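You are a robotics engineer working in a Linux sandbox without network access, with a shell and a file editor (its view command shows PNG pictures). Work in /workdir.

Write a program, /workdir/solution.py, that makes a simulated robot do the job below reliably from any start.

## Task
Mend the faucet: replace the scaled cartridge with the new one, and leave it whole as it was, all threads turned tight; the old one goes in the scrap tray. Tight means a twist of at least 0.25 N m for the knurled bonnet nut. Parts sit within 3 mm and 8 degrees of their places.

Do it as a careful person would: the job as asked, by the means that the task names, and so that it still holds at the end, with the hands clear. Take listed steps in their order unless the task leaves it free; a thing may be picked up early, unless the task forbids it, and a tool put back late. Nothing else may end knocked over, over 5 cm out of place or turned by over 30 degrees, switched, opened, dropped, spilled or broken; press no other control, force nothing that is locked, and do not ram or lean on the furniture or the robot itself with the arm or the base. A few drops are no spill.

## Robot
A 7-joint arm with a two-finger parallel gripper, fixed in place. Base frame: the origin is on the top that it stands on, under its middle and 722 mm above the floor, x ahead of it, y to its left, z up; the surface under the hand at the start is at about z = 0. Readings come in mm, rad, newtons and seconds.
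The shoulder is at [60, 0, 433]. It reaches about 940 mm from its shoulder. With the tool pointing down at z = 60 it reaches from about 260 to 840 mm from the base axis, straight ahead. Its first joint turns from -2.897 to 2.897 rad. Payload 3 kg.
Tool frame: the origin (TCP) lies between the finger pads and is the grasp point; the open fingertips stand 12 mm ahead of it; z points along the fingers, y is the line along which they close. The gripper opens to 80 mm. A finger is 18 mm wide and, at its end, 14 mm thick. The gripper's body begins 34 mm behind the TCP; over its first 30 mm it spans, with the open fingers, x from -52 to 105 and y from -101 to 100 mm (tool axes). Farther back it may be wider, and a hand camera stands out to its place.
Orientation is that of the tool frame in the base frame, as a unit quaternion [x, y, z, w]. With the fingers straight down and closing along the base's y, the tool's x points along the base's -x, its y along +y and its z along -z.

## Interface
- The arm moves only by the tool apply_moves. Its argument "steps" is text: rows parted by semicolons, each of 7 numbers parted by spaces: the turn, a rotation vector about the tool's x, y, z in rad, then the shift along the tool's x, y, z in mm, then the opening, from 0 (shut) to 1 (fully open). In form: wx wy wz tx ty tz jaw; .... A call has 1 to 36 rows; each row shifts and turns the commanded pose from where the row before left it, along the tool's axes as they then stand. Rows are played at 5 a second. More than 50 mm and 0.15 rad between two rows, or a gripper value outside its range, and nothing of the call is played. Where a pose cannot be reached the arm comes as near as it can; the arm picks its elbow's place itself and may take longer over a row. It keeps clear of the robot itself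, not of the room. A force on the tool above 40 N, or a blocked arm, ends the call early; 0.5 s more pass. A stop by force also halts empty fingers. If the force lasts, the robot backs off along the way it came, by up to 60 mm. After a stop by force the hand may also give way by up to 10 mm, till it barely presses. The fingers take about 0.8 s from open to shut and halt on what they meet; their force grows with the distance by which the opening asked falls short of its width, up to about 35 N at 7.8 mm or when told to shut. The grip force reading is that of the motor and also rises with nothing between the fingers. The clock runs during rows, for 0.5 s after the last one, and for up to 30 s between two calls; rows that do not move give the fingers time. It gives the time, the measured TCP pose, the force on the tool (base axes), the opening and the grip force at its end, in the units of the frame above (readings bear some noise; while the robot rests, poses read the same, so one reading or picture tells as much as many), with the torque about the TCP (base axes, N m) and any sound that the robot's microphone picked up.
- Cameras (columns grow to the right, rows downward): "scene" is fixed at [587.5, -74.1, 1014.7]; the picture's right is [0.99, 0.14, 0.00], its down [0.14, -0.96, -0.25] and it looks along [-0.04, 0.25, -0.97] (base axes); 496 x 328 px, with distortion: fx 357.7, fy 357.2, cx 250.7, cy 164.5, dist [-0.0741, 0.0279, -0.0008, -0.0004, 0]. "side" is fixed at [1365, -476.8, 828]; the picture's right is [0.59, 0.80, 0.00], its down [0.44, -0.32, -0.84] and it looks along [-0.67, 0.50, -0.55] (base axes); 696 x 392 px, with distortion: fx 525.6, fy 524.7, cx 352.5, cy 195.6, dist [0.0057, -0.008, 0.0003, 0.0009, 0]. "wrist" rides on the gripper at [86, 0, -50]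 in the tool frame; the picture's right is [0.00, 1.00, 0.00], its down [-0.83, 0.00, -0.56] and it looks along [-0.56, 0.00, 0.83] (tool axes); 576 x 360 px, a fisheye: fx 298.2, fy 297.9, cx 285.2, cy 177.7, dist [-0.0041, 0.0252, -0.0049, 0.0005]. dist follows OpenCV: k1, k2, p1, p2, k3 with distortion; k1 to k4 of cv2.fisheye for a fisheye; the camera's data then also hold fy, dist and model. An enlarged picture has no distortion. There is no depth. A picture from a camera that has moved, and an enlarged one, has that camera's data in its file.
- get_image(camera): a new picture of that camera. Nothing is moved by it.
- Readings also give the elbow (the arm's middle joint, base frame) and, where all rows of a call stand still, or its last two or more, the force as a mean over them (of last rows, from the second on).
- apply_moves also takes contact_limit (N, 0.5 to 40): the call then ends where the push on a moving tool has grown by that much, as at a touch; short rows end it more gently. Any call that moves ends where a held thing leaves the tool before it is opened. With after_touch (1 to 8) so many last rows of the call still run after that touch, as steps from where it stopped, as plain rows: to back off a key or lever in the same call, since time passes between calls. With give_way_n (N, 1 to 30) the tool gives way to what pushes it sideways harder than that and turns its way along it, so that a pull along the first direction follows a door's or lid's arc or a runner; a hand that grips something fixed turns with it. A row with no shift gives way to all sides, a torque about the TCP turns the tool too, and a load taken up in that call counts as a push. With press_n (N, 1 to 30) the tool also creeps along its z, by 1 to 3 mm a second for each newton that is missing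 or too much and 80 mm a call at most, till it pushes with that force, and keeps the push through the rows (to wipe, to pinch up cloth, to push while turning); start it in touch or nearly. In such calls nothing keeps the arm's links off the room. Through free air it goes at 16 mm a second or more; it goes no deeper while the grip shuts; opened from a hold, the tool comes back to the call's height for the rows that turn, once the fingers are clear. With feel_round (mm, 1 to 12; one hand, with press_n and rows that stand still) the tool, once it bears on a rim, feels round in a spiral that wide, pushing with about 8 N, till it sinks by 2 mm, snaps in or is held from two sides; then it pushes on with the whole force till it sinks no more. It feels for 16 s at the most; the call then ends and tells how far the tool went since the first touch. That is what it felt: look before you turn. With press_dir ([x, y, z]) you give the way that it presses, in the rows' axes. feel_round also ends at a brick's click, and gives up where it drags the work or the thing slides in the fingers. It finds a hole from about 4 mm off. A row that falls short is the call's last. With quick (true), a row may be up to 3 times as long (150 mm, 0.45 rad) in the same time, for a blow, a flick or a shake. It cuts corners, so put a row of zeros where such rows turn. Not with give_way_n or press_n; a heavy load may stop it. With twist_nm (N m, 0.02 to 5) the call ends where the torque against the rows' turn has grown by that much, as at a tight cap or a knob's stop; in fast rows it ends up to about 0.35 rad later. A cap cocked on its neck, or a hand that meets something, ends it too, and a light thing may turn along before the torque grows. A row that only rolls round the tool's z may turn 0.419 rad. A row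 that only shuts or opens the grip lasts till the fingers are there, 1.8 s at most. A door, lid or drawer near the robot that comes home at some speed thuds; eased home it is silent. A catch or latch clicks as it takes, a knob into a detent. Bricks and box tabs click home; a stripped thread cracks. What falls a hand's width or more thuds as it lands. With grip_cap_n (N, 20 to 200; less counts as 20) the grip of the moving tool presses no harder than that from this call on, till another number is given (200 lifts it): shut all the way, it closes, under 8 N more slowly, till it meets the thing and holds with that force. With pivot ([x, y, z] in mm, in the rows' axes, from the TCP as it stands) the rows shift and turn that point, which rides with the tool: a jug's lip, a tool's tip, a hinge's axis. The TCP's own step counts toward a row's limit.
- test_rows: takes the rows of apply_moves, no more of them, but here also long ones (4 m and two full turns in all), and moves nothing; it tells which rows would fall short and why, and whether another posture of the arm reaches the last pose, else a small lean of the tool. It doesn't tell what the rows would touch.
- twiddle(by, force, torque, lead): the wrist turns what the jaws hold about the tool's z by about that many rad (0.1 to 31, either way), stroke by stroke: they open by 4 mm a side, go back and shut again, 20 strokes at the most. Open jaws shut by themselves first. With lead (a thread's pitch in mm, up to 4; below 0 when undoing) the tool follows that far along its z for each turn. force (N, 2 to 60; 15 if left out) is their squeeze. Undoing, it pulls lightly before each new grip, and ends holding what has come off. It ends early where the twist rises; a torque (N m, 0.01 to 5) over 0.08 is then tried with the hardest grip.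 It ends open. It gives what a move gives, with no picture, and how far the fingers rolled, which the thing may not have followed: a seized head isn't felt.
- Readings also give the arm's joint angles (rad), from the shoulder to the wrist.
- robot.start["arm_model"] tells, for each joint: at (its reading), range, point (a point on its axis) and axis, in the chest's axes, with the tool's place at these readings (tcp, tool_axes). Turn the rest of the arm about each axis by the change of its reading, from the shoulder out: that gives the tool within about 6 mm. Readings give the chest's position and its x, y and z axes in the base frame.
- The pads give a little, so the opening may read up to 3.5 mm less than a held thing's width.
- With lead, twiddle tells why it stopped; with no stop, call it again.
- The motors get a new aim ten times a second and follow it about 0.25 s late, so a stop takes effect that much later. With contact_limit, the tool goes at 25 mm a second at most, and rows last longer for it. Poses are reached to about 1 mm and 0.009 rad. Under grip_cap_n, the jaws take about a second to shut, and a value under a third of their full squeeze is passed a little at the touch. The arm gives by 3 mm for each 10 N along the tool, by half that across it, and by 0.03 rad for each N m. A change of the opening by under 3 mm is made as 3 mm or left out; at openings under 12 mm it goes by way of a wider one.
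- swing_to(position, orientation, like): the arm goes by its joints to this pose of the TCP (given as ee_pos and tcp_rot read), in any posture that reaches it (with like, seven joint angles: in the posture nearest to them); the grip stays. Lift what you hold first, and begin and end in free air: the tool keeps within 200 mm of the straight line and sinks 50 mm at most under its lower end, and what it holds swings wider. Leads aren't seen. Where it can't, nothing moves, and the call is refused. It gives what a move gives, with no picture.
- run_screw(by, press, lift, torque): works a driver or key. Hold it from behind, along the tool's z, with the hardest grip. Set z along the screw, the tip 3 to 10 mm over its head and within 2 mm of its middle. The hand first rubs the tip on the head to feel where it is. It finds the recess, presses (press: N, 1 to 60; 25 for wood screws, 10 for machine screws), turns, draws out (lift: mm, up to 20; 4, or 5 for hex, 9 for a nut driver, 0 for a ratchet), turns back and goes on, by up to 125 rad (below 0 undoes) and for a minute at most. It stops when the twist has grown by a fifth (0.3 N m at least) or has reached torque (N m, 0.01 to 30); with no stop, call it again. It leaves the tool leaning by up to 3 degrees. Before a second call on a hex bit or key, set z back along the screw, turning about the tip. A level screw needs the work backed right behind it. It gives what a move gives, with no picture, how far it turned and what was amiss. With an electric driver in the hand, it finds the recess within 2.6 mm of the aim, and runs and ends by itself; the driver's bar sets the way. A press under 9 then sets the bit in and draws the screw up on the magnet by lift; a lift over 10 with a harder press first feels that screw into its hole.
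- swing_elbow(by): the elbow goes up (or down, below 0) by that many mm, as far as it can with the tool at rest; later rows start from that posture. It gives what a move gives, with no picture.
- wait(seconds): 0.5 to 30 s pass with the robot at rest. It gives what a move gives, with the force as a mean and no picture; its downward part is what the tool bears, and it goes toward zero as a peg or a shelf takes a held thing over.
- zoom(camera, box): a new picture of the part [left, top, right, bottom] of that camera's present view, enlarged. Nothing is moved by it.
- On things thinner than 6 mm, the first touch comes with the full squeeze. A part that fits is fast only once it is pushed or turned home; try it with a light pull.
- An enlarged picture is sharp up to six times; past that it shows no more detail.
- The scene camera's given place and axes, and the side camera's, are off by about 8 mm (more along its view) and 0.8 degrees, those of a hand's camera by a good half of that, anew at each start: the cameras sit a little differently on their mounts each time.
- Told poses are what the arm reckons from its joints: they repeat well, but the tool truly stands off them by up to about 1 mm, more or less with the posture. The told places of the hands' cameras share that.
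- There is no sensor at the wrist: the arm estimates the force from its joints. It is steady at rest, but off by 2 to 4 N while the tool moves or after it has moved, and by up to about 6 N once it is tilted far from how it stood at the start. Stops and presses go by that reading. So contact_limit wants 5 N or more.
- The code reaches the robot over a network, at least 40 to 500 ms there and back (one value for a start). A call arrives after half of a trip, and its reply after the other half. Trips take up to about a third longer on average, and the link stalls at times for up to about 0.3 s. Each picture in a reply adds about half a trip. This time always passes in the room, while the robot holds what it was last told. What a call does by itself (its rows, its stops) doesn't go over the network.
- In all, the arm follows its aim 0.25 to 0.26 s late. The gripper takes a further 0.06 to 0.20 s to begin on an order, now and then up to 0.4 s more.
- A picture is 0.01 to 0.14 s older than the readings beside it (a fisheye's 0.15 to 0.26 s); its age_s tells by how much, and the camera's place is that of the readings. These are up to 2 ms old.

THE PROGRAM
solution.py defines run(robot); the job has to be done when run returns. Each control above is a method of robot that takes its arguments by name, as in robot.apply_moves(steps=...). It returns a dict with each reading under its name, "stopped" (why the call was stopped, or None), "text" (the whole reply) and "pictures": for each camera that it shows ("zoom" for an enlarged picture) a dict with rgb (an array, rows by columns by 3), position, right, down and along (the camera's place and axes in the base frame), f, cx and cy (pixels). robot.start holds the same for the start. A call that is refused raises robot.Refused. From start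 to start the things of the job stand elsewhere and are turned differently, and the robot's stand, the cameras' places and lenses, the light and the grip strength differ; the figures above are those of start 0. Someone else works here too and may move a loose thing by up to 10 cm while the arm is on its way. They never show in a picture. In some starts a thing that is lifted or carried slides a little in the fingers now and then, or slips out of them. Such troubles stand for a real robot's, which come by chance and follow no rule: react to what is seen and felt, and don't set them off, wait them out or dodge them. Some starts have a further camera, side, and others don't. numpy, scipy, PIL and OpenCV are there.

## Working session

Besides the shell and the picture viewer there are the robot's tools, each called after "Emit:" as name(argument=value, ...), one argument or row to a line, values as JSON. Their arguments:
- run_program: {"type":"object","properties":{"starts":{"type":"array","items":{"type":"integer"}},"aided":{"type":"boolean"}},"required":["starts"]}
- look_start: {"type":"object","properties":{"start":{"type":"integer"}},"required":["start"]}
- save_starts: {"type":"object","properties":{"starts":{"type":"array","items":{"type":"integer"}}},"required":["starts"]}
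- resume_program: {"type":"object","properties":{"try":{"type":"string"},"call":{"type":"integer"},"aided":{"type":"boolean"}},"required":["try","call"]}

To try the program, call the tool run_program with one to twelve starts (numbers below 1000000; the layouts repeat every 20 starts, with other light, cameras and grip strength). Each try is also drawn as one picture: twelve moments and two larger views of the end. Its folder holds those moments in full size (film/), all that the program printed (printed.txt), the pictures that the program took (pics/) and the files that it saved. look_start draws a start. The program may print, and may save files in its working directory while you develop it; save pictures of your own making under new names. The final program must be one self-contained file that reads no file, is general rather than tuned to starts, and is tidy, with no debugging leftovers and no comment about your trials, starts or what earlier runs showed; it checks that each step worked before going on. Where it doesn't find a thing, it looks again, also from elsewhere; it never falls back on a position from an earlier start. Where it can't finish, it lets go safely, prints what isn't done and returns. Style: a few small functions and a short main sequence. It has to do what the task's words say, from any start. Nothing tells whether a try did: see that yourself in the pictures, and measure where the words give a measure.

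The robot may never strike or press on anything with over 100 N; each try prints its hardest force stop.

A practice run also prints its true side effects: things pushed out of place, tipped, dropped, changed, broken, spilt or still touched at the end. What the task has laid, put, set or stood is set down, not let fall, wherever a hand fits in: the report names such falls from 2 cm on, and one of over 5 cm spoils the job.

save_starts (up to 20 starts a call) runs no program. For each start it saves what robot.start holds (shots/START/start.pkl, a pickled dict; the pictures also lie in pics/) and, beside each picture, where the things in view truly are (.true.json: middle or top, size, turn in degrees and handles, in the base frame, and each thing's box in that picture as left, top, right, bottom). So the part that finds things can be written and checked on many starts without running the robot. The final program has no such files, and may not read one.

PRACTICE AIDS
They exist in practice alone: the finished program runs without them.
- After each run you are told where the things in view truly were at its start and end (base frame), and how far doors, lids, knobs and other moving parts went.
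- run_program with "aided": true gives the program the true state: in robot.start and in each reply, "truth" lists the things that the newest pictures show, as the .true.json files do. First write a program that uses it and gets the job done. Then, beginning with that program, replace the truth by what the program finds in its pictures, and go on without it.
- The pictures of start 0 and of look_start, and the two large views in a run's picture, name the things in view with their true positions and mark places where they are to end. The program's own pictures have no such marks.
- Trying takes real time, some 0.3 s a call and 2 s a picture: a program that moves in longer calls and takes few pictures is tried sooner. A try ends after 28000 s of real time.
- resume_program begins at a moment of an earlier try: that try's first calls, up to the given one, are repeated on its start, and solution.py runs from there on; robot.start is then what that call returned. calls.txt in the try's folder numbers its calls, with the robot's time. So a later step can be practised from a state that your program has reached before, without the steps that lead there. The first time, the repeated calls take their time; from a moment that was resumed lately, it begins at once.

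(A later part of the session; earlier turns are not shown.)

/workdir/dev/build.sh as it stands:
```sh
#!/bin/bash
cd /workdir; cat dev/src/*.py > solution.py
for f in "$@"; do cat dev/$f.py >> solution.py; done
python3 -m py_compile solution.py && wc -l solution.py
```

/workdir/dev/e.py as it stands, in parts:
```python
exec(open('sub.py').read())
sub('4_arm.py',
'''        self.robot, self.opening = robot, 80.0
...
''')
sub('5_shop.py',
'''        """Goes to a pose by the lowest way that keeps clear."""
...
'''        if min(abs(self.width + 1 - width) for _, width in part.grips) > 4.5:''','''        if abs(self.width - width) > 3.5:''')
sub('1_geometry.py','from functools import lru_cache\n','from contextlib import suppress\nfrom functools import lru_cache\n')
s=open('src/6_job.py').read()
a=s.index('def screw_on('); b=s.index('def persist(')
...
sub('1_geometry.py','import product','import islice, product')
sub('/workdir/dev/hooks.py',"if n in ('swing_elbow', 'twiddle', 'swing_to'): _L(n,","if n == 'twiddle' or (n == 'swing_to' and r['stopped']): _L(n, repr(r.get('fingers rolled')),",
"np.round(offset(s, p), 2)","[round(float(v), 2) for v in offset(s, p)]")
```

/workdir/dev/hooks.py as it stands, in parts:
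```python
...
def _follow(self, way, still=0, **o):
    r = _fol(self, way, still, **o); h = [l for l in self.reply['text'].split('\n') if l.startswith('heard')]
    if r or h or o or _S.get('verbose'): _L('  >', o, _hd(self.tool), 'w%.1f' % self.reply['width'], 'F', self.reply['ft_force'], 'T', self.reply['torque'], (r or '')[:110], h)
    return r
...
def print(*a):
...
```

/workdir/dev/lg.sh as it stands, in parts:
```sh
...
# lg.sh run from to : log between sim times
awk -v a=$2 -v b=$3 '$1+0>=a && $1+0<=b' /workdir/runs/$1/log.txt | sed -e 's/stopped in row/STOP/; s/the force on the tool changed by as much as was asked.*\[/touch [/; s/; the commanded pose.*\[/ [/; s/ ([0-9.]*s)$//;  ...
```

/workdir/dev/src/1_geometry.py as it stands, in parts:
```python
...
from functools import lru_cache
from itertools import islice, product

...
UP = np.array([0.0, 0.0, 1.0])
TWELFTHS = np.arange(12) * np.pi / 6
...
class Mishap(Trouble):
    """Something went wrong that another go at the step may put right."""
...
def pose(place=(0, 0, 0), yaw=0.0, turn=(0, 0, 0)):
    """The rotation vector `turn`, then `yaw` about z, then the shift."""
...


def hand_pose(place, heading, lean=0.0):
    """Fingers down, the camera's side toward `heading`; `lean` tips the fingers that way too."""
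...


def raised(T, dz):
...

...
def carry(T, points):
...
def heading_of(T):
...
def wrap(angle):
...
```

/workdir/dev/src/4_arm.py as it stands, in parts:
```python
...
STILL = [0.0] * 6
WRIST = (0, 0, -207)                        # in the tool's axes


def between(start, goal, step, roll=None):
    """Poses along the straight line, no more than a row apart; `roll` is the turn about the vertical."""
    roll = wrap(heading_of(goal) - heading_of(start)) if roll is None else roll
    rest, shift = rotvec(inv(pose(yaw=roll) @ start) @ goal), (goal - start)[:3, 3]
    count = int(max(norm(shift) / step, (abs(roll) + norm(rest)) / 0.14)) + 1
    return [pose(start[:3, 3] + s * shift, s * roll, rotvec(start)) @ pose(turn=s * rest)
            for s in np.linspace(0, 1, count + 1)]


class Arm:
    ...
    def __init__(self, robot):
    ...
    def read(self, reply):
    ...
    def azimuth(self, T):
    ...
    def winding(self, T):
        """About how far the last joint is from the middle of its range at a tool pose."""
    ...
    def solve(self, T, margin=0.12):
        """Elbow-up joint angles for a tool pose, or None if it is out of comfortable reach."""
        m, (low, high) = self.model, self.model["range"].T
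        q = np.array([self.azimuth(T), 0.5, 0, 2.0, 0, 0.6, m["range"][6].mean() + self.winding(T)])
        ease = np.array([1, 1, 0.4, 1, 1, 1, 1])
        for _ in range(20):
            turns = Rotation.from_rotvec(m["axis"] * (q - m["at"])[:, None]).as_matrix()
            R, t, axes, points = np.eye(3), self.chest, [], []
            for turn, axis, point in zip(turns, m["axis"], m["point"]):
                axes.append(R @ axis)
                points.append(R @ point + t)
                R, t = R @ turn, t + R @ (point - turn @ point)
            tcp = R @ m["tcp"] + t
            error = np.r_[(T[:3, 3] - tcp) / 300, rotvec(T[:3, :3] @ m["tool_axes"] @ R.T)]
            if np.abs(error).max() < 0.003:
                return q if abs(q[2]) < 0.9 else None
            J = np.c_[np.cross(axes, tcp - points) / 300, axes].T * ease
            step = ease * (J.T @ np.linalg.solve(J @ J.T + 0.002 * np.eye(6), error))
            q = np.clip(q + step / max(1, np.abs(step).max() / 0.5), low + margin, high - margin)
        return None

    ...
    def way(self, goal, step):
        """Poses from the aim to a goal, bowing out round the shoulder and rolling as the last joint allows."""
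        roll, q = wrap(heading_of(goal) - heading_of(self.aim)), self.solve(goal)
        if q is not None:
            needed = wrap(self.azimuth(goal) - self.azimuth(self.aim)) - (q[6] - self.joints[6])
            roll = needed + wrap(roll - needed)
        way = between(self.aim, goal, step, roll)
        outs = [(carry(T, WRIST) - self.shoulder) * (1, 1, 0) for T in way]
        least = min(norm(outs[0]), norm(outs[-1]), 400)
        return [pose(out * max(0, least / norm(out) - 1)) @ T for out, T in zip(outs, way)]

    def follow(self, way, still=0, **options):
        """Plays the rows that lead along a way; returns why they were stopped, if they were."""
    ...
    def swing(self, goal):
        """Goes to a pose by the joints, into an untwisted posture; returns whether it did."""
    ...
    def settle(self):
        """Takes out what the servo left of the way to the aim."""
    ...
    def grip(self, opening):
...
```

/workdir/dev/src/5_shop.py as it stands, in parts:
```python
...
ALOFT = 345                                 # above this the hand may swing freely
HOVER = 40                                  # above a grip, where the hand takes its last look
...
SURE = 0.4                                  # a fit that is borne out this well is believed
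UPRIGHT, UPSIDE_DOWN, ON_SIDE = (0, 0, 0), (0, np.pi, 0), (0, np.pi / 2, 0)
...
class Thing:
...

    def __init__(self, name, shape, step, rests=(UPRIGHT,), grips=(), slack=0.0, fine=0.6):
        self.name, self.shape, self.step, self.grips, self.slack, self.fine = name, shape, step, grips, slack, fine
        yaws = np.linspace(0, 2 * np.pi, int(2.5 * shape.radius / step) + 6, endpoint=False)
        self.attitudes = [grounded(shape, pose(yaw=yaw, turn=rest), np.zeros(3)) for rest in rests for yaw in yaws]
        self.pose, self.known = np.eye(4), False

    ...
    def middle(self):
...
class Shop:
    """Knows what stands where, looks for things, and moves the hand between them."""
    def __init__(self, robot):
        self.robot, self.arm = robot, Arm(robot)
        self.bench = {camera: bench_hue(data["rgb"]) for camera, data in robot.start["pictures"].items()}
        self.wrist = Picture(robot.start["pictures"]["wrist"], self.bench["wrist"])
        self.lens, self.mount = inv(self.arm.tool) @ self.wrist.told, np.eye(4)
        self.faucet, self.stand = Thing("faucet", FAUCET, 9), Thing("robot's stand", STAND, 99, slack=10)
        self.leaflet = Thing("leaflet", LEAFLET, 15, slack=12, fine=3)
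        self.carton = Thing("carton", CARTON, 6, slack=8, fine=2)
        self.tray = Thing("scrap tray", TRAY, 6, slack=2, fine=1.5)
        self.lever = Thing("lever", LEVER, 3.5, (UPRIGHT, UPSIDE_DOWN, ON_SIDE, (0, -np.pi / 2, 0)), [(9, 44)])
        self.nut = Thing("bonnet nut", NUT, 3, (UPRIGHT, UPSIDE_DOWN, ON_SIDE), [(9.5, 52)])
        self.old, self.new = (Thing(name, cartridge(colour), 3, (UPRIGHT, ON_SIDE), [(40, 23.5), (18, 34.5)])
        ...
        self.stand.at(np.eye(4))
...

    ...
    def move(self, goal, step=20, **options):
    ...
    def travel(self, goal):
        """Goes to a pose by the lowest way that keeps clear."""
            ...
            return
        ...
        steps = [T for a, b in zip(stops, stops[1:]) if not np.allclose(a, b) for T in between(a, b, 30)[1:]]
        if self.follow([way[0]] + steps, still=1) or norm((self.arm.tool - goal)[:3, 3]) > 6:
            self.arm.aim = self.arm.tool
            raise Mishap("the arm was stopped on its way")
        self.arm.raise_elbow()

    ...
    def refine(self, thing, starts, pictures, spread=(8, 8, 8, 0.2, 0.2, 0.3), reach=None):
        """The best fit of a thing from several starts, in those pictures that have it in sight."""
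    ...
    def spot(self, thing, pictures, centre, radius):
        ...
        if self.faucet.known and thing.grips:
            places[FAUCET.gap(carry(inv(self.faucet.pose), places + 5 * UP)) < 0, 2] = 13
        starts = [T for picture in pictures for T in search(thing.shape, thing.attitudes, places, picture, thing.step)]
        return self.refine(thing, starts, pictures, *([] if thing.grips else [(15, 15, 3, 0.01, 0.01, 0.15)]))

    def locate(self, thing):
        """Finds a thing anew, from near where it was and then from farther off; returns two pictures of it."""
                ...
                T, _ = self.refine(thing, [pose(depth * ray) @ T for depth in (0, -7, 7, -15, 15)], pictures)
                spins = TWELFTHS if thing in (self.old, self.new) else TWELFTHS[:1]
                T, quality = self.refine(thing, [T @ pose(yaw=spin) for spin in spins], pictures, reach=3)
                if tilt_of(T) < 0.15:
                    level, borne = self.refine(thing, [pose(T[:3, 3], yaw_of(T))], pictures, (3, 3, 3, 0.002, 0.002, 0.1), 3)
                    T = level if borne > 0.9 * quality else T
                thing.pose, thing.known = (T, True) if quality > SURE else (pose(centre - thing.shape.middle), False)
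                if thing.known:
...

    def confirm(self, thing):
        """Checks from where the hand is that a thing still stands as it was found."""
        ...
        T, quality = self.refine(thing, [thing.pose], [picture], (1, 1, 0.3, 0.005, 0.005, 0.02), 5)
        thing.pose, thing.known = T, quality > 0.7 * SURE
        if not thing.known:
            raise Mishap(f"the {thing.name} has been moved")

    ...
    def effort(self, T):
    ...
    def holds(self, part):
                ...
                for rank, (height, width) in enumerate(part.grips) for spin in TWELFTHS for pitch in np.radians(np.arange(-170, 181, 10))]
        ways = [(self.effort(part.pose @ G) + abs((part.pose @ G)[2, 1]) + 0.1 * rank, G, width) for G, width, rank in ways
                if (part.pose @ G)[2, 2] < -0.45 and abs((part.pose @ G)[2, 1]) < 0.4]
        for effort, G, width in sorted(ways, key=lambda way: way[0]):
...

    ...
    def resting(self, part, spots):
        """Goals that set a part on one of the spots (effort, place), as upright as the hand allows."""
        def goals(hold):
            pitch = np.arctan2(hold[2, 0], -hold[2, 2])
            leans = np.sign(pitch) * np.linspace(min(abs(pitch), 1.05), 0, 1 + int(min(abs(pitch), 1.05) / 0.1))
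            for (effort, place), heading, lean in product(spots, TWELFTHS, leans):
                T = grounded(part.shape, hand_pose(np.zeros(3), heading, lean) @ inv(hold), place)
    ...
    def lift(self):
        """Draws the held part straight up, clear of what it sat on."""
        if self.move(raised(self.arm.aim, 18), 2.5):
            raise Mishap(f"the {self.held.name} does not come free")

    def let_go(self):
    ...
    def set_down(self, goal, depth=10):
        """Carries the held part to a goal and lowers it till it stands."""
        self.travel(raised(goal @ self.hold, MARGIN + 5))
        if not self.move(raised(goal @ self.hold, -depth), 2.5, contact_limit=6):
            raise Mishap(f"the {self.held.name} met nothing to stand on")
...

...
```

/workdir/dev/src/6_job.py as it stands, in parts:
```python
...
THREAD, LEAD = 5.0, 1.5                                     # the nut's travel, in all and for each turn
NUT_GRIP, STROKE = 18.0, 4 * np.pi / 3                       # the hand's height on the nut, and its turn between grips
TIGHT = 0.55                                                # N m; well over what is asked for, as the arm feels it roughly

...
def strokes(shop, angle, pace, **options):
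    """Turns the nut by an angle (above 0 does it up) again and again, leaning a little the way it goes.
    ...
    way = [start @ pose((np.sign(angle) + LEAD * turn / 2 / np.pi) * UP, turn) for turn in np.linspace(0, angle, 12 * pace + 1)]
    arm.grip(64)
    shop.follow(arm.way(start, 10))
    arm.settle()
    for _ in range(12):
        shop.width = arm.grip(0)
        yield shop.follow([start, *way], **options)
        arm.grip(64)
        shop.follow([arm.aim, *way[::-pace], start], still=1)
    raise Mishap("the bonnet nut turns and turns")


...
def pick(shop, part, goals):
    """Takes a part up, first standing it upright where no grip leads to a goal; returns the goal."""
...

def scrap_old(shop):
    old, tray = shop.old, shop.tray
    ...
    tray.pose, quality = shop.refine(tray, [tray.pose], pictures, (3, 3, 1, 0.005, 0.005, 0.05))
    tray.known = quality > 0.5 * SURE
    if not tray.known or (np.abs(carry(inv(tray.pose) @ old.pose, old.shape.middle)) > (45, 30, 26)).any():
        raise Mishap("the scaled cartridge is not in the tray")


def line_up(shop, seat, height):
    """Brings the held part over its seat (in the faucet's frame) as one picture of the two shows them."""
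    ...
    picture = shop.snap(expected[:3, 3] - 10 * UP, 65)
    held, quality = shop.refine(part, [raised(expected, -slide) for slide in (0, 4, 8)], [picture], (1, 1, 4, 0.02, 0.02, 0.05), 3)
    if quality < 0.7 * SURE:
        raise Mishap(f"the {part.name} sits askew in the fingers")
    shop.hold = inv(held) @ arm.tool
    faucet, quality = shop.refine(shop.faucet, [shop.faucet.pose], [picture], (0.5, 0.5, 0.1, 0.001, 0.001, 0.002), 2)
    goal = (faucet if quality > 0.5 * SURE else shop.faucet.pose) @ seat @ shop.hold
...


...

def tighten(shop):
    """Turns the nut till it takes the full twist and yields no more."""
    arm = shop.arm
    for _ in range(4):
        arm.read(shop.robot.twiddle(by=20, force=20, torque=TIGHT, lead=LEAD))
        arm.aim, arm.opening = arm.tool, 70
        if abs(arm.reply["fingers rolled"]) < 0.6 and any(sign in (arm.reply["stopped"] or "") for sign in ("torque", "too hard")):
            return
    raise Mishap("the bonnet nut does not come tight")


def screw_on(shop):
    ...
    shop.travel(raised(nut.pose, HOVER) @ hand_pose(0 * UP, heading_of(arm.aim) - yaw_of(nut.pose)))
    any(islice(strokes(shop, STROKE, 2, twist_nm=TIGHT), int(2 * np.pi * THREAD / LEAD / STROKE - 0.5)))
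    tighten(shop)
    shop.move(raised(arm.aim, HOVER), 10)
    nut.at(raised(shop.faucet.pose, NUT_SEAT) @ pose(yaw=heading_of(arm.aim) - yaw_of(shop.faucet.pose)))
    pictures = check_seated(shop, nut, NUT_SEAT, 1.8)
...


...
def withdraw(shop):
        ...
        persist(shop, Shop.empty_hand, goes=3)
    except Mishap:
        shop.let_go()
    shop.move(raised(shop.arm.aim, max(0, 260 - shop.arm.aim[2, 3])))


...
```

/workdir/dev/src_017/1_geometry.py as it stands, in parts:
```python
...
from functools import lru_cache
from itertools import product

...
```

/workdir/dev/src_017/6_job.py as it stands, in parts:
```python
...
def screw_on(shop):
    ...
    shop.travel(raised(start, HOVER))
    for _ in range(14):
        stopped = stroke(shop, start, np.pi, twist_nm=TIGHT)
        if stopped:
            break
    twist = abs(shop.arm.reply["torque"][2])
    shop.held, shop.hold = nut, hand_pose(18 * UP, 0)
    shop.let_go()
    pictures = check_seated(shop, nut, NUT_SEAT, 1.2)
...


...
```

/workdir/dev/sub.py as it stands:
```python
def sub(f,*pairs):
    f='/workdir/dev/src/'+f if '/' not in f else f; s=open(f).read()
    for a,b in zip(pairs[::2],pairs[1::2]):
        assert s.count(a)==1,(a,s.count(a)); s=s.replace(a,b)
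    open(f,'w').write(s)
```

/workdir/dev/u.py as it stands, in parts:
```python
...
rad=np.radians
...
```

```bash
cd /workdir; grep -H -B3 "passed its limit" runs/022_*/log.txt runs/019_*/log.txt | grep -v "start53" | sed -e 's/runs.0//; s/.log.txt//; s/stopped in row/STOP/; s/ ([0-9.]*s)$//' | cut -c1-210 | head -40; grep -h "refine scrap tray" runs/022_*/log.txt | awk '{print $6,$7,$(NF-1)}' | sort | awk '{k=$1" "$2; a[k]=a[k]" "$3} END{for(k in a) print k,a[k]}'
```

```text
22_start47- 190.8 c67 comes_free False [330.0, 421.3, 101.7] h31 l0 w52.0 F[3.3, 1.7, -12.5] T[-0.22, -0.27, 0.09]
22_start47- 204.7 c72 comes_free True [329.1, 422.2, 106.8] h30 l0 w52.0 F[0.0, -0.7, -1.8] T[-0.02, -0.12, -0.03]
22_start47- 212.0 c74 travel [179.3, 361.8, 34.0] h-60 l0 q[1.3, 0.7, -0.0, 2.6, -0.2, -0.1, -0.7]
22_start47: 215.0 c75   > {'contact_limit': 6} [179.5, 361.9, 12.8] h-60 l0 w52.0 F [-1.1, -0.5, 1.5] T [0.03, -0.15, 0.04] STOP 10: the force on the tool passed its limit at 40 N (the readings are from after t
--
--
22_start57- 220.4 c95 travel [245.5, 301.9, 88.5] h-90 l0 q[1.2, 0.5, 0.0, 2.7, 0.8, -0.0, -1.2]
22_start57- 220.4 c96 refine scrap tray n1 p1 [246.7, 302.5, -1.2] y90.0 t0.0 q0.78
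22_start57- 221.7 c97 travel [245.5, 301.9, 68.5] h-90 l0 q[1.1, 0.5, 0.1, 2.7, 0.8, -0.1, -1.2]
22_start57: 224.2 c98   > {'contact_limit': 6} [246.3, 302.4, 49.3] h-90 l0 w22.9 F [0.5, -0.5, 0.5] T [0.16, 0.17, 0.03] STOP 10: the force on the tool passed its limit at 40 N (the readings are from after the
n5 p2  q0.82 q0.82 q0.84 q0.84 q0.84 q0.85 q0.86 q0.87 q0.87 q0.90 q0.90 q0.91
n1 p1  q0.68 q0.78 q0.80 q0.80 q0.81 q0.81 q0.82 q0.84 q0.84 q0.85 q0.86 q0.86 q0.86 q0.87 q0.87 q0.88 q0.90 q0.90 q0.90 q0.91 q0.91 q0.91 q0.92 q0.95
n1 p2  q0.76 q0.77 q0.78 q0.79 q0.79 q0.80 q0.81 q0.81 q0.81 q0.82 q0.82 q0.82 q0.82 q0.83 q0.83 q0.84 q0.84 q0.84 q0.85 q0.85 q0.85 q0.85 q0.85 q0.85 q0.86 q0.87 q0.87 q0.88 q0.88 q0.88 q0.89 q0.90 q0.90 q0.90 q0.91 q0.91
n24 p3  q0.47 q0.48 q0.48 q0.48 q0.56 q0.57 q0.57 q0.58 q0.58 q0.60 q0.62 q0.64
```

```bash
cd /workdir; sed -n '26,34p' runs/022_start53/calls.txt | cut -c1-200; cat > solution.py <<'E'
import numpy as np
def run(robot):
    r=robot.start; print(r['ee_pos'], r['width'], r['grip_force'], r['ft_force'])
    for i in range(10):
        r=robot.apply_moves(steps="0 0 0 0 0 -2.5 0;0 0 0 0 0 0 0;0 0 0 0 0 0 0")
        print(i, r['ee_pos'][2], r['ft_force'][2], r['width'], r['stopped'], [l for l in r['text'].split('\n') if l.startswith('heard')])
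E
```

```text
26 73.5 s zoom
27 74.9 s apply_moves
28 77.1 s apply_moves
29 79.0 s apply_moves
30 81.3 s apply_moves
31 82.3 s apply_moves
32 83.3 s apply_moves
33 87.8 s apply_moves
34 91.3 s apply_moves
```

Emit:
resume_program(
  try="runs/022_start53",
  call=29,
)

```text
start 53: the program ran to its end; ended at 91 s after 10 calls; force stops 0; side effects: wj lever is still touched; picture: runs/024_start53/film.png
truly, at the start (base frame, mm): new cartridge middle [713.0, 305.0, 32.0], turned -144.0 degrees; knurled bonnet nut middle [520.0, 235.0, 93.0], turned -180.0 degrees; faucet lever middle [520.0, 268.0, 129.0], turned 180.0 degrees; scrap tray top [250.0, 255.0, 4.0], turned 180.0 degrees; valve box middle [140.0, 465.0, 25.0], turned -170.0 degrees; scrap tray middle [250.0, 255.0, 14.0], turned 180.0 degrees
truly, at the end (base frame, mm): new cartridge middle [713.0, 305.0, 32.0], turned -144.0 degrees; knurled bonnet nut middle [520.0, 235.0, 93.0], turned -180.0 degrees; faucet lever middle [522.0, 268.0, 151.0], turned 180.0 degrees; scaled cartridge middle [520.0, 236.0, 98.0], turned 180.0 degrees; scrap tray top [250.0, 255.0, 4.0], turned 180.0 degrees; faucet leaflet middle [419.0, 1.0, 133.0], turned 161.0 degrees; scrap tray middle [250.0, 255.0, 14.0], turned 180.0 degrees
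[520.2, 235.0, 127.0] 43.6 41.2 [-1.6, 3.9, 2.3]
0 127.0 -5.1 43.6 None []
1 127.0 -10.2 43.6 None []
2 127.0 -17.5 43.6 None []
3 128.3 -19.6 43.6 None []
4 130.4 -20.4 43.6 None []
5 141.7 -0.3 43.6 None ['heard: pop']
6 144.3 -2.6 43.6 None []
7 146.9 -1.1 43.6 None []
8 149.2 -1.1 43.6 None []
9 151.9 -1.1 43.6 None []
```

```bash
cd /workdir; cp -r dev/src dev/src_022; cat > dev/t.py <<'E'
exec(open('/workdir/dev/sub.py').read())
sub('4_arm.py',
'''                return q if abs(q[2]) < 0.9 else None
''','''                awkward = T[2, 2] > STEEP and (q[5] < 0.35 or abs(q[4]) > 1.5 or abs(self.winding(T)) > 2.5)
                return None if awkward or abs(q[2]) > 0.9 else q
''',
'''WRIST = (0, 0, -207)                        # in the tool's axes
''','''WRIST = (0, 0, -207)                        # in the tool's axes
STEEP = -0.85                               # a tool whose z points down less than this counts as leaning far
''',
'''        """Poses from the aim to a goal, bowing out round the shoulder and rolling as the last joint allows."""
        roll, q = wrap(heading_of(goal) - heading_of(self.aim)), self.solve(goal)
        if q is not None:
            needed = wrap(self.azimuth(goal) - self.azimuth(self.aim)) - (q[6] - self.joints[6])
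            roll = needed + wrap(roll - needed)
        way = between(self.aim, goal, step, roll)
''','''        """Poses from the aim to a goal: upright in between, round the shoulder, and rolling as the last joint allows."""
        roll, q = wrap(heading_of(goal) - heading_of(self.aim)), self.solve(goal)
        if q is not None:
            needed = wrap(self.azimuth(goal) - self.azimuth(self.aim)) - (q[6] - self.joints[6])
            roll = needed + wrap(roll - needed)
        start, end = (hand_pose(T[:3, 3], heading_of(T)) if T[2, 2] > STEEP else T for T in (self.aim, goal))
        way = between(self.aim, start, step)[:-1] + between(start, end, step, roll) + between(end, goal, step)[1:]
''',
'''    count = int(max(norm(shift) / step, (abs(roll) + norm(rest)) / 0.14)) + 1
''','''    count = int(np.ceil(max(norm(shift) / step, (abs(roll) + norm(rest)) / 0.14) - 1e-6))
''')
sub('5_shop.py',
'''    def __init__(self, name, shape, step, rests=(UPRIGHT,), grips=(), slack=0.0, fine=0.6):
        self.name, self.shape, self.step, self.grips, self.slack, self.fine = name, shape, step, grips, slack, fine
''','''    def __init__(self, name, shape, step, rests=(UPRIGHT,), grips=(), slack=0.0, fine=0.6, sure=SURE):
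        self.name, self.shape, self.step, self.grips = name, shape, step, grips
        self.slack, self.fine, self.sure = slack, fine, sure
''',
'''TRAY, 6, slack=2, fine=1.5)''','''TRAY, 6, slack=2, fine=1.5, sure=0.68)''',
'''        if self.follow([way[0]] + steps, still=1) or norm((self.arm.tool - goal)[:3, 3]) > 6:
            self.arm.aim = self.arm.tool
            raise Mishap("the arm was stopped on its way")
''','''        stopped = self.follow([way[0]] + steps, still=1)
        if stopped == "out of reach":
            self.move(raised(self.arm.aim, max(0, ALOFT - self.arm.aim[2, 3])))
            stopped = not self.arm.swing(raised(goal, max(0, ALOFT - goal[2, 3]))) or self.move(goal, still=1)
        if stopped or norm((self.arm.tool - goal)[:3, 3]) > 6:
            self.arm.aim = self.arm.tool
            raise Mishap("the arm was stopped on its way")
''',
'''            places[FAUCET.gap(carry(inv(self.faucet.pose), places + 5 * UP)) < 0, 2] = 13
''','''            places[FAUCET.gap(carry(inv(self.faucet.pose), places + 5 * UP)) < 0, 2] = 13
            perches = carry(self.faucet.pose, np.outer(np.arange(CARTRIDGE_SEAT, 135, 3), UP))
            places = np.r_[places, perches[norm((perches - centre)[:, :2], axis=1) < radius]]
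''',
'''                spins = TWELFTHS if thing in (self.old, self.new) else TWELFTHS[:1]
                T, quality = self.refine(thing, [T @ pose(yaw=spin) for spin in spins], pictures, reach=3)
''','''                T, quality = self.refine(thing, [T], pictures, reach=3)
                if thing in (self.old, self.new):
                    spun, borne = self.refine(thing, [T @ pose(yaw=spin) for spin in TWELFTHS[1:]], pictures, reach=3)
                    T, quality = (spun, borne) if borne > quality + 0.02 else (T, quality)
''',
'''(T, True) if quality > SURE else''','''(T, True) if quality > thing.sure else''',
'''        thing.pose, thing.known = T, quality > 0.7 * SURE
''','''        thing.pose, thing.known = T, quality > thing.sure - 0.12
''',
'''        ways = [(self.effort(part.pose @ G) + abs((part.pose @ G)[2, 1]) + 0.1 * rank, G, width) for G, width, rank in ways
                if''','''        ways = [(self.effort(part.pose @ G) + abs((part.pose @ G)[2, 1]) + 0.1 * rank + 0.15 * (1 + G[1, 0]), G, width)
                for G, width, rank in ways if''',
'''            leans = np.sign(pitch) * np.linspace(min(abs(pitch), 1.05), 0, 1 + int(min(abs(pitch), 1.05) / 0.1))
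''','''            leans = np.sign(pitch) * np.arange(min(abs(pitch), 1.2), -0.01, -0.1)
''',
'''        if self.move(raised(self.arm.aim, 18), 2.5):
            raise Mishap(f"the {self.held.name} does not come free")
''','''        goal = raised(self.arm.aim, 24)
        for _ in range(3):
            if not self.move(goal, 1.5, still=1) and self.arm.tool[2, 3] > goal[2, 3] - 3:
                return
        raise Mishap(f"the {self.held.name} does not come free")
''',
'''-depth), 2.5, contact_limit=6)''','''-depth), 1.6, contact_limit=6)''')
sub('6_job.py',
'''NUT_GRIP, STROKE = 18.0, 4 * np.pi / 3                       #''','''NUT_GRIP, STROKE = 17.0, 4 * np.pi / 3                      #''',
'''TIGHT = 0.55                                                # N m; well over''','''TIGHT = 0.5                                                 # N m; well over''',
'''    arm.grip(64)
    shop.follow(arm.way(start, 10))
    arm.settle()
    for _ in range(12):
        shop.width = arm.grip(0)
        yield shop.follow([start, *way], **options)
        arm.grip(64)
        shop.follow([arm.aim, *way[::-pace], start], still=1)
''','''    for _ in range(14):
        arm.grip(64)
        shop.follow(arm.way(start, 10), still=1)
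        arm.settle()
        shop.width = arm.grip(0)
        yield shop.follow([start, *way[1:]], **options)
''',
'''    tray.known = quality > 0.5 * SURE
''','''    tray.known = quality > tray.sure - 0.12
''',
'''(1, 1, 4, 0.02, 0.02, 0.05), 3)
    if quality < 0.7 * SURE:
        raise Mishap(f"the {part.name} sits askew in the fingers")
    shop.hold = inv(held) @ arm.tool
''','''(1, 1, 4, 0.02, 0.02, 0.1), 3)
    if quality > SURE:
        shop.hold = inv(held) @ arm.tool
''',
'''def tighten(shop):
    """Turns the nut till it takes the full twist and yields no more."""
    arm = shop.arm
    for _ in range(4):
        arm.read(shop.robot.twiddle(by=20, force=20, torque=TIGHT, lead=LEAD))
        arm.aim, arm.opening = arm.tool, 70
        if abs(arm.reply["fingers rolled"]) < 0.6 and any(sign in (arm.reply["stopped"] or "") for sign in ("torque", "too hard")):
            return
    raise Mishap("the bonnet nut does not come tight")
''','''def stands_twist(shop):
    """Turns the gripped nut on by small steps; whether it stands a steady twist, or forces the fingers apart."""
    arm, firm = shop.arm, 0
    for _ in range(8):
        shop.follow([arm.aim, arm.aim @ pose(yaw=0.06)], still=3)
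        firm += arm.reply["torque"][2] > TIGHT or arm.reply["width"] > shop.width + 0.7
        if firm == 2:
            return True
    return False
''',
'''    any(islice(strokes(shop, STROKE, 2, twist_nm=TIGHT), int(2 * np.pi * THREAD / LEAD / STROKE - 0.5)))
    tighten(shop)
    shop.move(raised(arm.aim, HOVER), 10)
''','''    for stopped in strokes(shop, STROKE, 3, twist_nm=0.35):
        if stopped and stands_twist(shop):
            break
    arm.grip(64)
    shop.move(raised(arm.aim, HOVER), 10)
''',
'''    except Mishap:
        shop.let_go()
''','''    except Mishap:
        shop.arm.follow(between(shop.arm.aim, raised(shop.arm.aim, -shop.arm.aim[2, 3]), 2), contact_limit=6)
        shop.let_go()
''')
sub('1_geometry.py','from itertools import islice, product','from itertools import product')
sub('/workdir/dev/hooks.py',"if r or h or o or _S.get('verbose')","if r or h or o or still==3 or _S.get('verbose')")
E
python3 dev/t.py; sed -n '/def holds/,/def plan/p' dev/src/5_shop.py; python3 - <<'E'
exec(open('/workdir/dev/u.py').read())
for h in (-90,0,90): print(h, hand_pose((0,0,0),rad(h))[:3,0].round(2))
E
```

```text
    def holds(self, part):
        """The ways to grip a part where it lies, easiest first: (effort, the hand in the part's frame, width, opening)."""
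        level = np.arctan2(part.pose[2, 1], part.pose[2, 0]) if 0.5 < tilt_of(part.pose) < 2.6 else 0
        ways = [(hand_pose(height * UP, level + spin, pitch), width, rank)
                for rank, (height, width) in enumerate(part.grips) for spin in TWELFTHS for pitch in np.radians(np.arange(-170, 181, 10))]
        ways = [(self.effort(part.pose @ G) + abs((part.pose @ G)[2, 1]) + 0.1 * rank + 0.15 * (1 + G[1, 0]), G, width)
                for G, width, rank in ways if (part.pose @ G)[2, 2] < -0.45 and abs((part.pose @ G)[2, 1]) < 0.4]
        for effort, G, width in sorted(ways, key=lambda way: way[0]):
            for back, spare in product((6, 3, 9, 0) if G[2, 2] < -0.85 else (0, 3, 6, 9), (16, 7)):
                hold, opening = G @ pose(-back * UP), int(width + spare)
                if min(clearance(shape, hold, part.shape, np.eye(4)) for shape in (HAND, fingers(int(width) + 4))) > 0.7:
                    gap = self.access(part.pose @ hold, opening, part)
                    if gap > 1:
                        yield effort + 0.2 * (spare < 10) + 0.02 * max(0, 12 - gap), hold, width, opening
                        break

    def plan(self, part, hold, goals):
-90 [ 0. -1.  0.]
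0 [1. 0. 0.]
90 [0. 1. 0.]
```

```bash
cd /workdir; cat > dev/t.py <<'E'
exec(open('/workdir/dev/sub.py').read())
s=open('/workdir/dev/src/6_job.py').read()
a=s.index('def scrap_old'); b=s.index('def line_up')
s=s[:a]+'''def in_tray(shop):
    """Looks whether the scaled cartridge is down in the tray."""
    old, tray = shop.old, shop.tray
    pictures = shop.locate(old)
    tray.pose, quality = shop.refine(tray, [tray.pose], pictures, (3, 3, 1, 0.005, 0.005, 0.05))
    return quality > SURE and (np.abs(carry(inv(tray.pose), old.middle())) < (48, 33, 26)).all()


def scrap_old(shop):
    shop.locate(shop.tray)
    try:
        goal = pick(shop, shop.old, shop.resting(shop.old, [(0, carry(shop.tray.pose, 4 * UP))]))
    except Mishap:
        if shop.held or not in_tray(shop):
            raise
        return
    shop.travel(raised(goal @ shop.hold, HOVER))
    shop.confirm(shop.tray)
    shop.set_down(goal)
    if not in_tray(shop):
        raise Mishap("the scaled cartridge is not in the tray")


'''+s[b:]
open('/workdir/dev/src/6_job.py','w').write(s)
E
python3 dev/t.py; cat > dev/drops.py <<'E'


# ======== drop tests ========
_trav = Shop.travel
def _travel(self, goal):
    if 'rng' not in _S:
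        _S['rng'] = np.random.default_rng(int(self.robot.start['pictures']['scene']['rgb'].sum())); _S['left'] = 3; _S['did'] = set()
    rng = _S['rng']
    key = self.held and (self.held.name, self.arm.aim[2, 3] > 90)
    if self.held and _S['left'] and key not in _S['did'] and norm((goal - self.arm.aim)[:2, 3]) > 60:
        _S['did'].add(key)
        if rng.random() < 0.45:
            _S['left'] -= 1; _S['drop'] = rng.uniform(0.1, 0.9)
    try: return _trav(self, goal)
    finally: _S.pop('drop', None)
Shop.travel = _travel
_get = _R.__getattr__
def _getattr(s, n):
    g = _get(s, n)
    if n != 'apply_moves' or 'drop' not in _S: return g
    def h(steps, **k):
        rows = steps.split(';'); i = int(_S.pop('drop') * len(rows))
        rows = rows[:i] + [' '.join(r.split()[:6] + ['1']) for r in rows[i:i + 3]]
        r = g(steps=';'.join(rows), **k); r['stopped'] = 'the held thing left the tool'
        _L('DROP', _S['shop'].held.name, r['ee_pos']); return r
    return h
_R.__getattr__ = _getattr
E
dev/build.sh hooks drops
```

```text
1182 solution.py
```

Emit:
run_program(
  starts=[53,55,56,58,59,60,61,62,63,64,65,66],
)

```text
start 53: the program ran to its end; ended at 882 s after 412 calls; force stops 0; side effects: none; picture: runs/025_start53/film.png
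truly, at the start (base frame, mm): new cartridge middle [713.0, 305.0, 32.0], turned -144.0 degrees; knurled bonnet nut middle [520.0, 235.0, 93.0], turned -180.0 degrees; faucet lever middle [520.0, 268.0, 129.0], turned 180.0 degrees; scrap tray top [250.0, 255.0, 4.0], turned 180.0 degrees; valve box middle [140.0, 465.0, 25.0], turned -170.0 degrees; scrap tray middle [250.0, 255.0, 14.0], turned 180.0 degrees
truly, at the end (base frame, mm): new cartridge middle [520.0, 237.0, 98.0], turned -178.0 degrees; knurled bonnet nut middle [520.0, 235.0, 93.0], turned 98.0 degrees; faucet lever middle [373.0, 494.0, 18.0], turned 31.0 degrees; scaled cartridge middle [252.0, 251.0, 36.0], turned -60.0 degrees; scrap tray top [250.0, 255.0, 4.0], turned -180.0 degrees; valve box middle [140.0, 465.0, 25.0], turned -170.0 degrees; scrap tray middle [250.0, 255.0, 14.0], turned -180.0 degrees
Mishap: the lever slipped in the fingers.
Mishap: the bonnet nut slipped in the fingers.
Mishap: the new cartridge has been moved.
Mishap: the new cartridge slipped in the fingers.
Mishap: the lever has been moved.
Mishap: the lever has been moved.
Mishap: the lever has been moved.
Mishap: the lever has been moved.
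Mishap: the lever has been moved.
Mishap: the lever has been moved.
Stopped, as the lever has been moved. Not done: press the lever on.

start 55: the program ran to its end; ended at 818 s after 383 calls; force stops 0; side effects: none; picture: runs/025_start55/film.png
truly, at the start (base frame, mm): new cartridge middle [262.0, 256.0, 32.0], turned 116.0 degrees; knurled bonnet nut middle [329.0, 350.0, 93.0], turned 45.0 degrees; faucet lever middle [352.0, 327.0, 129.0], turned 45.0 degrees; scrap tray top [534.0, 527.0, 4.0], turned 45.0 degrees
truly, at the end (base frame, mm): new cartridge middle [330.0, 349.0, 98.0], turned 45.0 degrees; knurled bonnet nut middle [329.0, 350.0, 93.0], turned 115.0 degrees; faucet lever middle [299.0, -4.0, 18.0], turned -107.0 degrees; scaled cartridge middle [533.0, 526.0, 36.0], turned 0.0 degrees; scrap tray top [534.0, 527.0, 4.0], turned 45.0 degrees; valve box middle [760.0, 456.0, 25.0], turned 55.0 degrees; scrap tray middle [534.0, 527.0, 14.0], turned 45.0 degrees
Mishap: the hand met something on its way to the bonnet nut.
Mishap: the new cartridge slipped in the fingers.
Mishap: the lever is nowhere to be seen.
Mishap: the lever is nowhere to be seen.
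oal)
                ~~~~~^^^^^^^^^^^^
  File "solution.py", line 1116, in g
    t = _time.process_time(); r = f(*a, **k); m = fmt(r, *a, **k)
                                  ~^^^^^^^^^
  File "solution.py", line 563, in travel
    stopped = not self.arm.swing(raised(goal, max(0, ALOFT - goal[2, 3]))) or self.move(goal, still=1)
                  ~~~~~~~~~~~~~~^^^^^^^^^^^^^^^^^^^^^^^^^^^^^^^^^^^^^^^^^^
  File "solution.py", line 445, in swing
    self.read(self.robot.swing_to(position=goal[:3, 3].tolist(), like=self.solve(goal).tolist(),
                                                                      ^^^^^^^^^^^^^^^^^^^^^^^
AttributeError: 'NoneType' object has no attribute 'tolist'

start 56: the program ran to its end; ended at 749 s after 301 calls; force stops 1, the hardest at 44 N; side effects: none; picture: runs/025_start56/film.png
truly, at the start (base frame, mm): new cartridge middle [297.0, 659.0, 32.0], turned 90.0 degrees; knurled bonnet nut middle [308.0, 498.0, 93.0], turned -135.0 degrees; faucet lever middle [284.0, 522.0, 129.0], turned -135.0 degrees; scrap tray top [103.0, 322.0, 4.0], turned -135.0 degrees; scrap tray middle [103.0, 322.0, 14.0], turned -135.0 degrees; valve box middle [-124.0, 392.0, 25.0], turned -125.0 degrees
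truly, at the end (base frame, mm): new cartridge middle [307.0, 499.0, 98.0], turned -137.0 degrees; knurled bonnet nut middle [308.0, 498.0, 93.0], turned -158.0 degrees; faucet lever middle [284.0, 522.0, 129.0], turned -135.0 degrees; scaled cartridge middle [102.0, 322.0, 36.0], turned -61.0 degrees; scrap tray top [103.0, 322.0, 4.0], turned -135.0 degrees; faucet leaflet middle [412.0, 328.0, 133.0], turned -134.0 degrees
Mishap: the lever slipped in the fingers.
Mishap: the bonnet nut slipped in the fingers.
Mishap: the new cartridge slipped in the fingers.
The faucet is mended.

start 58: the program ran to its end; ended at 802 s after 336 calls; force stops 0; side effects: none; picture: runs/025_start58/film.png
truly, at the start (base frame, mm): new cartridge middle [732.0, 188.0, 32.0], turned 125.0 degrees; knurled bonnet nut middle [570.0, 235.0, 93.0], turned -180.0 degrees; faucet lever middle [570.0, 268.0, 129.0], turned 180.0 degrees; scrap tray top [300.0, 255.0, 4.0], turned 180.0 degrees; valve box middle [190.0, 465.0, 25.0], turned -170.0 degrees; scrap tray middle [300.0, 255.0, 14.0], turned 180.0 degrees
truly, at the end (base frame, mm): new cartridge middle [570.0, 237.0, 98.0], turned 177.0 degrees; knurled bonnet nut middle [570.0, 235.0, 93.0], turned -145.0 degrees; faucet lever middle [571.0, 268.0, 129.0], turned 178.0 degrees; scaled cartridge middle [299.0, 254.0, 36.0], turned -27.0 degrees; scrap tray top [300.0, 255.0, 4.0], turned 180.0 degrees; faucet leaflet middle [599.0, -26.0, 133.0], turned 169.0 degrees
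Mishap: the scaled cartridge slipped in the fingers.
Mishap: the scaled cartridge slipped in the fingers.
Mishap: the scaled cartridge slipped in the fingers.
Mishap: the new cartridge slipped in the fingers.
Mishap: the bonnet nut slipped in the fingers.
The faucet is mended.

start 59: the program ran to its end; ended at 668 s after 252 calls; force stops 0; side effects: none; picture: runs/025_start59/film.png
truly, at the start (base frame, mm): new cartridge middle [193.0, 472.0, 32.0], turned 73.0 degrees; knurled bonnet nut middle [258.0, 421.0, 93.0], turned 45.0 degrees; faucet lever middle [281.0, 397.0, 129.0], turned 45.0 degrees; scrap tray top [463.0, 598.0, 4.0], turned 45.0 degrees
truly, at the end (base frame, mm): new cartridge middle [259.0, 420.0, 98.0], turned 45.0 degrees; knurled bonnet nut middle [258.0, 421.0, 93.0], turned -64.0 degrees; faucet lever middle [281.0, 397.0, 129.0], turned 44.0 degrees; scaled cartridge middle [462.0, 597.0, 36.0], turned 1.0 degrees; scrap tray top [463.0, 598.0, 4.0], turned 45.0 degrees; faucet leaflet middle [127.0, 638.0, 133.0], turned 52.0 degrees; scrap tray middle [463.0, 598.0, 14.0], turned 45.0 degrees
Mishap: the lever slipped in the fingers.
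Mishap: the bonnet nut slipped in the fingers.
The faucet is mended.

start 60: the program ran to its end; ended at 827 s after 341 calls; force stops 0; side effects: none; picture: runs/025_start60/film.png
truly, at the start (base frame, mm): new cartridge middle [348.0, 300.0, 32.0], turned -127.0 degrees; knurled bonnet nut middle [530.0, 165.0, 93.0], turned 0.0 degrees; faucet lever middle [530.0, 132.0, 129.0], turned 0.0 degrees; scrap tray top [800.0, 145.0, 4.0], turned 0.0 degrees
truly, at the end (base frame, mm): new cartridge middle [530.0, 163.0, 98.0], turned 3.0 degrees; knurled bonnet nut middle [530.0, 165.0, 93.0], turned -26.0 degrees; faucet lever middle [474.0, -27.0, 18.0], turned 39.0 degrees; scaled cartridge middle [794.0, 157.0, 36.0], turned -15.0 degrees; scrap tray top [800.0, 145.0, 4.0], turned 0.0 degrees
Mishap: the lever slipped in the fingers.
Mishap: the scaled cartridge slipped in the fingers.
Mishap: the bonnet nut slipped in the fingers.
Mishap: the hand cannot get at the lever.
Mishap: the hand cannot get at the lever.
Mishap: the hand cannot get at the lever.
Mishap: the hand cannot get at the lever.
Mishap: the hand cannot get at the lever.
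Mishap: the hand cannot get at the lever.
Stopped, as the hand cannot get at the lever. Not done: press the lever on.

start 61: the program ran to its end; ended at 739 s after 282 calls; force stops 2, the hardest at 40 N; side effects: none; picture: runs/025_start61/film.png
truly, at the start (base frame, mm): new cartridge middle [271.0, 245.0, 32.0], turned -102.0 degrees; knurled bonnet nut middle [235.0, 530.0, 93.0], turned 90.0 degrees; faucet lever middle [268.0, 530.0, 129.0], turned 90.0 degrees; scrap tray top [255.0, 800.0, 4.0], turned 90.0 degrees; faucet leaflet middle [-3.0, 470.0, 133.0], turned 110.0 degrees
truly, at the end (base frame, mm): new cartridge middle [236.0, 530.0, 98.0], turned 89.0 degrees; knurled bonnet nut middle [235.0, 530.0, 93.0], turned -116.0 degrees; faucet lever middle [303.0, 469.0, 32.0], turned 75.0 degrees; scaled cartridge middle [258.0, 800.0, 36.0], turned 59.0 degrees; scrap tray top [255.0, 800.0, 4.0], turned 90.0 degrees; faucet leaflet middle [-3.0, 470.0, 133.0], turned 110.0 degrees; scrap tray middle [255.0, 800.0, 14.0], turned 90.0 degrees
Mishap: the lever slipped in the fingers.
Mishap: the bonnet nut slipped in the fingers.
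Mishap: the scaled cartridge slipped in the fingers.
Mishap: the hand met something on its way to the lever.
Mishap: the hand met something on its way to the lever.
Mishap: the hand cannot get at the lever.
Mishap: the hand cannot get at the lever.
Mishap: the hand cannot get at the lever.
Mishap: the hand met something on its way to the lever.
Stopped, as the hand met something on its way to the lever. Not done: press the lever on.

start 62: the program ran to its end; ended at 567 s after 248 calls; force stops 0; side effects: none; picture: runs/025_start62/film.png
truly, at the start (base frame, mm): new cartridge middle [168.0, 541.0, 32.0], turned 116.0 degrees; knurled bonnet nut middle [258.0, 491.0, 93.0], turned 45.0 degrees; faucet lever middle [281.0, 468.0, 129.0], turned 45.0 degrees; scrap tray top [463.0, 668.0, 4.0], turned 45.0 degrees
truly, at the end (base frame, mm): new cartridge middle [259.0, 490.0, 98.0], turned 42.0 degrees; knurled bonnet nut middle [258.0, 491.0, 93.0], turned 82.0 degrees; faucet lever middle [280.0, 467.0, 129.0], turned 43.0 degrees; scaled cartridge middle [465.0, 668.0, 36.0], turned 0.0 degrees; scrap tray top [463.0, 668.0, 4.0], turned 45.0 degrees; faucet leaflet middle [75.0, 724.0, 133.0], turned 33.0 degrees
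Mishap: the lever slipped in the fingers.
The faucet is mended.

start 63: the program ran to its end; ended at 494 s after 267 calls; force stops 0; side effects: none; picture: runs/025_start63/film.png
truly, at the start (base frame, mm): new cartridge middle [736.0, 389.0, 32.0], turned -111.0 degrees; knurled bonnet nut middle [590.0, 216.0, 93.0], turned -135.0 degrees; faucet lever middle [567.0, 239.0, 129.0], turned -135.0 degrees; scrap tray top [385.0, 39.0, 4.0], turned -135.0 degrees
truly, at the end (base frame, mm): new cartridge middle [736.0, 389.0, 32.0], turned -111.0 degrees; knurled bonnet nut middle [556.0, 246.0, 84.0], turned -39.0 degrees; faucet lever middle [496.0, 101.0, 14.0], turned -105.0 degrees; scaled cartridge middle [590.0, 216.0, 98.0], turned -134.0 degrees; scrap tray top [385.0, 39.0, 4.0], turned -135.0 degrees
Mishap: the lever slipped in the fingers.
Mishap: the bonnet nut slipped in the fingers.
Mishap: the bonnet nut is nowhere to be seen.
Mishap: the bonnet nut is nowhere to be seen.
Mishap: the bonnet nut is nowhere to be seen.
Mishap: the bonnet nut is nowhere to be seen.
Mishap: the bonnet nut is nowhere to be seen.
Stopped, as the bonnet nut is nowhere to be seen. Not done: take the bonnet nut off; put the scaled cartridge in the tray; fit the new cartridge; screw the bonnet nut tight; press the lever on.

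start 64: the program ran to its end; ended at 372 s after 175 calls; force stops 0; side effects: wj cartridge old was dropped, not set down; picture: runs/025_start64/film.png
truly, at the start (base frame, mm): new cartridge middle [212.0, 376.0, 32.0], turned 61.0 degrees; knurled bonnet nut middle [329.0, 421.0, 93.0], turned 45.0 degrees; faucet lever middle [352.0, 398.0, 129.0], turned 45.0 degrees; scrap tray top [534.0, 598.0, 4.0], turned 45.0 degrees; faucet leaflet middle [140.0, 570.0, 133.0], turned 49.0 degrees
truly, at the end (base frame, mm): new cartridge middle [212.0, 376.0, 32.0], turned 61.0 degrees; knurled bonnet nut middle [479.0, 272.0, 10.0], turned 45.0 degrees; faucet lever middle [351.0, 251.0, 18.0], turned 91.0 degrees; scaled cartridge middle [386.0, 464.0, 31.0], turned 124.0 degrees; scrap tray top [534.0, 598.0, 4.0], turned 45.0 degrees; faucet leaflet middle [140.0, 570.0, 133.0], turned 49.0 degrees; scrap tray middle [534.0, 598.0, 14.0], turned 45.0 degrees
Mishap: the lever slipped in the fingers.
Mishap: the scaled cartridge slipped in the fingers.
Mishap: the hand cannot get at the scaled cartridge.
Mishap: the hand cannot get at the scaled cartridge.
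Mishap: the hand cannot get at the scaled cartridge.
Mishap: the hand cannot get at the scaled cartridge.
Mishap: the hand cannot get at the scaled cartridge.
Stopped, as the hand cannot get at the scaled cartridge. Not done: put the scaled cartridge in the tray; fit the new cartridge; screw the bonnet nut tight; press the lever on.

start 65: the program ran to its end; ended at 793 s after 315 calls; force stops 0; side effects: none; picture: runs/025_start65/film.png
truly, at the start (base frame, mm): new cartridge middle [583.0, -289.0, 32.0], turned 70.0 degrees; knurled bonnet nut middle [463.0, -201.0, 93.0], turned 135.0 degrees; faucet lever middle [487.0, -178.0, 129.0], turned 135.0 degrees; scrap tray top [286.0, 4.0, 4.0], turned 135.0 degrees; valve box middle [357.0, 230.0, 25.0], turned 145.0 degrees; scrap tray middle [286.0, 4.0, 14.0], turned 135.0 degrees
truly, at the end (base frame, mm): new cartridge middle [464.0, -200.0, 98.0], turned 135.0 degrees; knurled bonnet nut middle [463.0, -201.0, 93.0], turned -64.0 degrees; faucet lever middle [487.0, -179.0, 129.0], turned 133.0 degrees; scaled cartridge middle [286.0, 2.0, 36.0], turned -145.0 degrees; scrap tray top [286.0, 4.0, 4.0], turned 135.0 degrees; faucet leaflet middle [348.0, -481.0, 133.0], turned 132.0 degrees
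Mishap: the bonnet nut slipped in the fingers.
Mishap: the bonnet nut slipped in the fingers.
Mishap: the bonnet nut slipped in the fingers.
The faucet is mended.

start 66: the program ran to its end; ended at 449 s after 247 calls; force stops 0; side effects: none; picture: runs/025_start66/film.png
truly, at the start (base frame, mm): new cartridge middle [397.0, 195.0, 32.0], turned 62.0 degrees; knurled bonnet nut middle [329.0, 421.0, 93.0], turned 45.0 degrees; faucet lever middle [352.0, 398.0, 129.0], turned 45.0 degrees; scrap tray top [534.0, 598.0, 4.0], turned 45.0 degrees; faucet leaflet middle [81.0, 572.0, 133.0], turned 59.0 degrees
truly, at the end (base frame, mm): new cartridge middle [397.0, 195.0, 32.0], turned 62.0 degrees; knurled bonnet nut middle [358.0, 380.0, 81.0], turned 124.0 degrees; faucet lever middle [421.0, 284.0, 18.0], turned -42.0 degrees; scaled cartridge middle [330.0, 420.0, 98.0], turned 45.0 degrees; scrap tray top [534.0, 598.0, 4.0], turned 45.0 degrees; scrap tray middle [534.0, 598.0, 14.0], turned 45.0 degrees; faucet leaflet middle [81.0, 572.0, 133.0], turned 59.0 degrees; valve box middle [760.0, 527.0, 25.0], turned 55.0 degrees
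Mishap: the lever slipped in the fingers.
Mishap: the bonnet nut slipped in the fingers.
Mishap: the bonnet nut is nowhere to be seen.
Mishap: the bonnet nut is nowhere to be seen.
Mishap: the bonnet nut is nowhere to be seen.
Mishap: the bonnet nut is nowhere to be seen.
Mishap: the bonnet nut is nowhere to be seen.
Stopped, as the bonnet nut is nowhere to be seen. Not done: take the bonnet nut off; put the scaled cartridge in the tray; fit the new cartridge; screw the bonnet nut tight; press the lever on.
```

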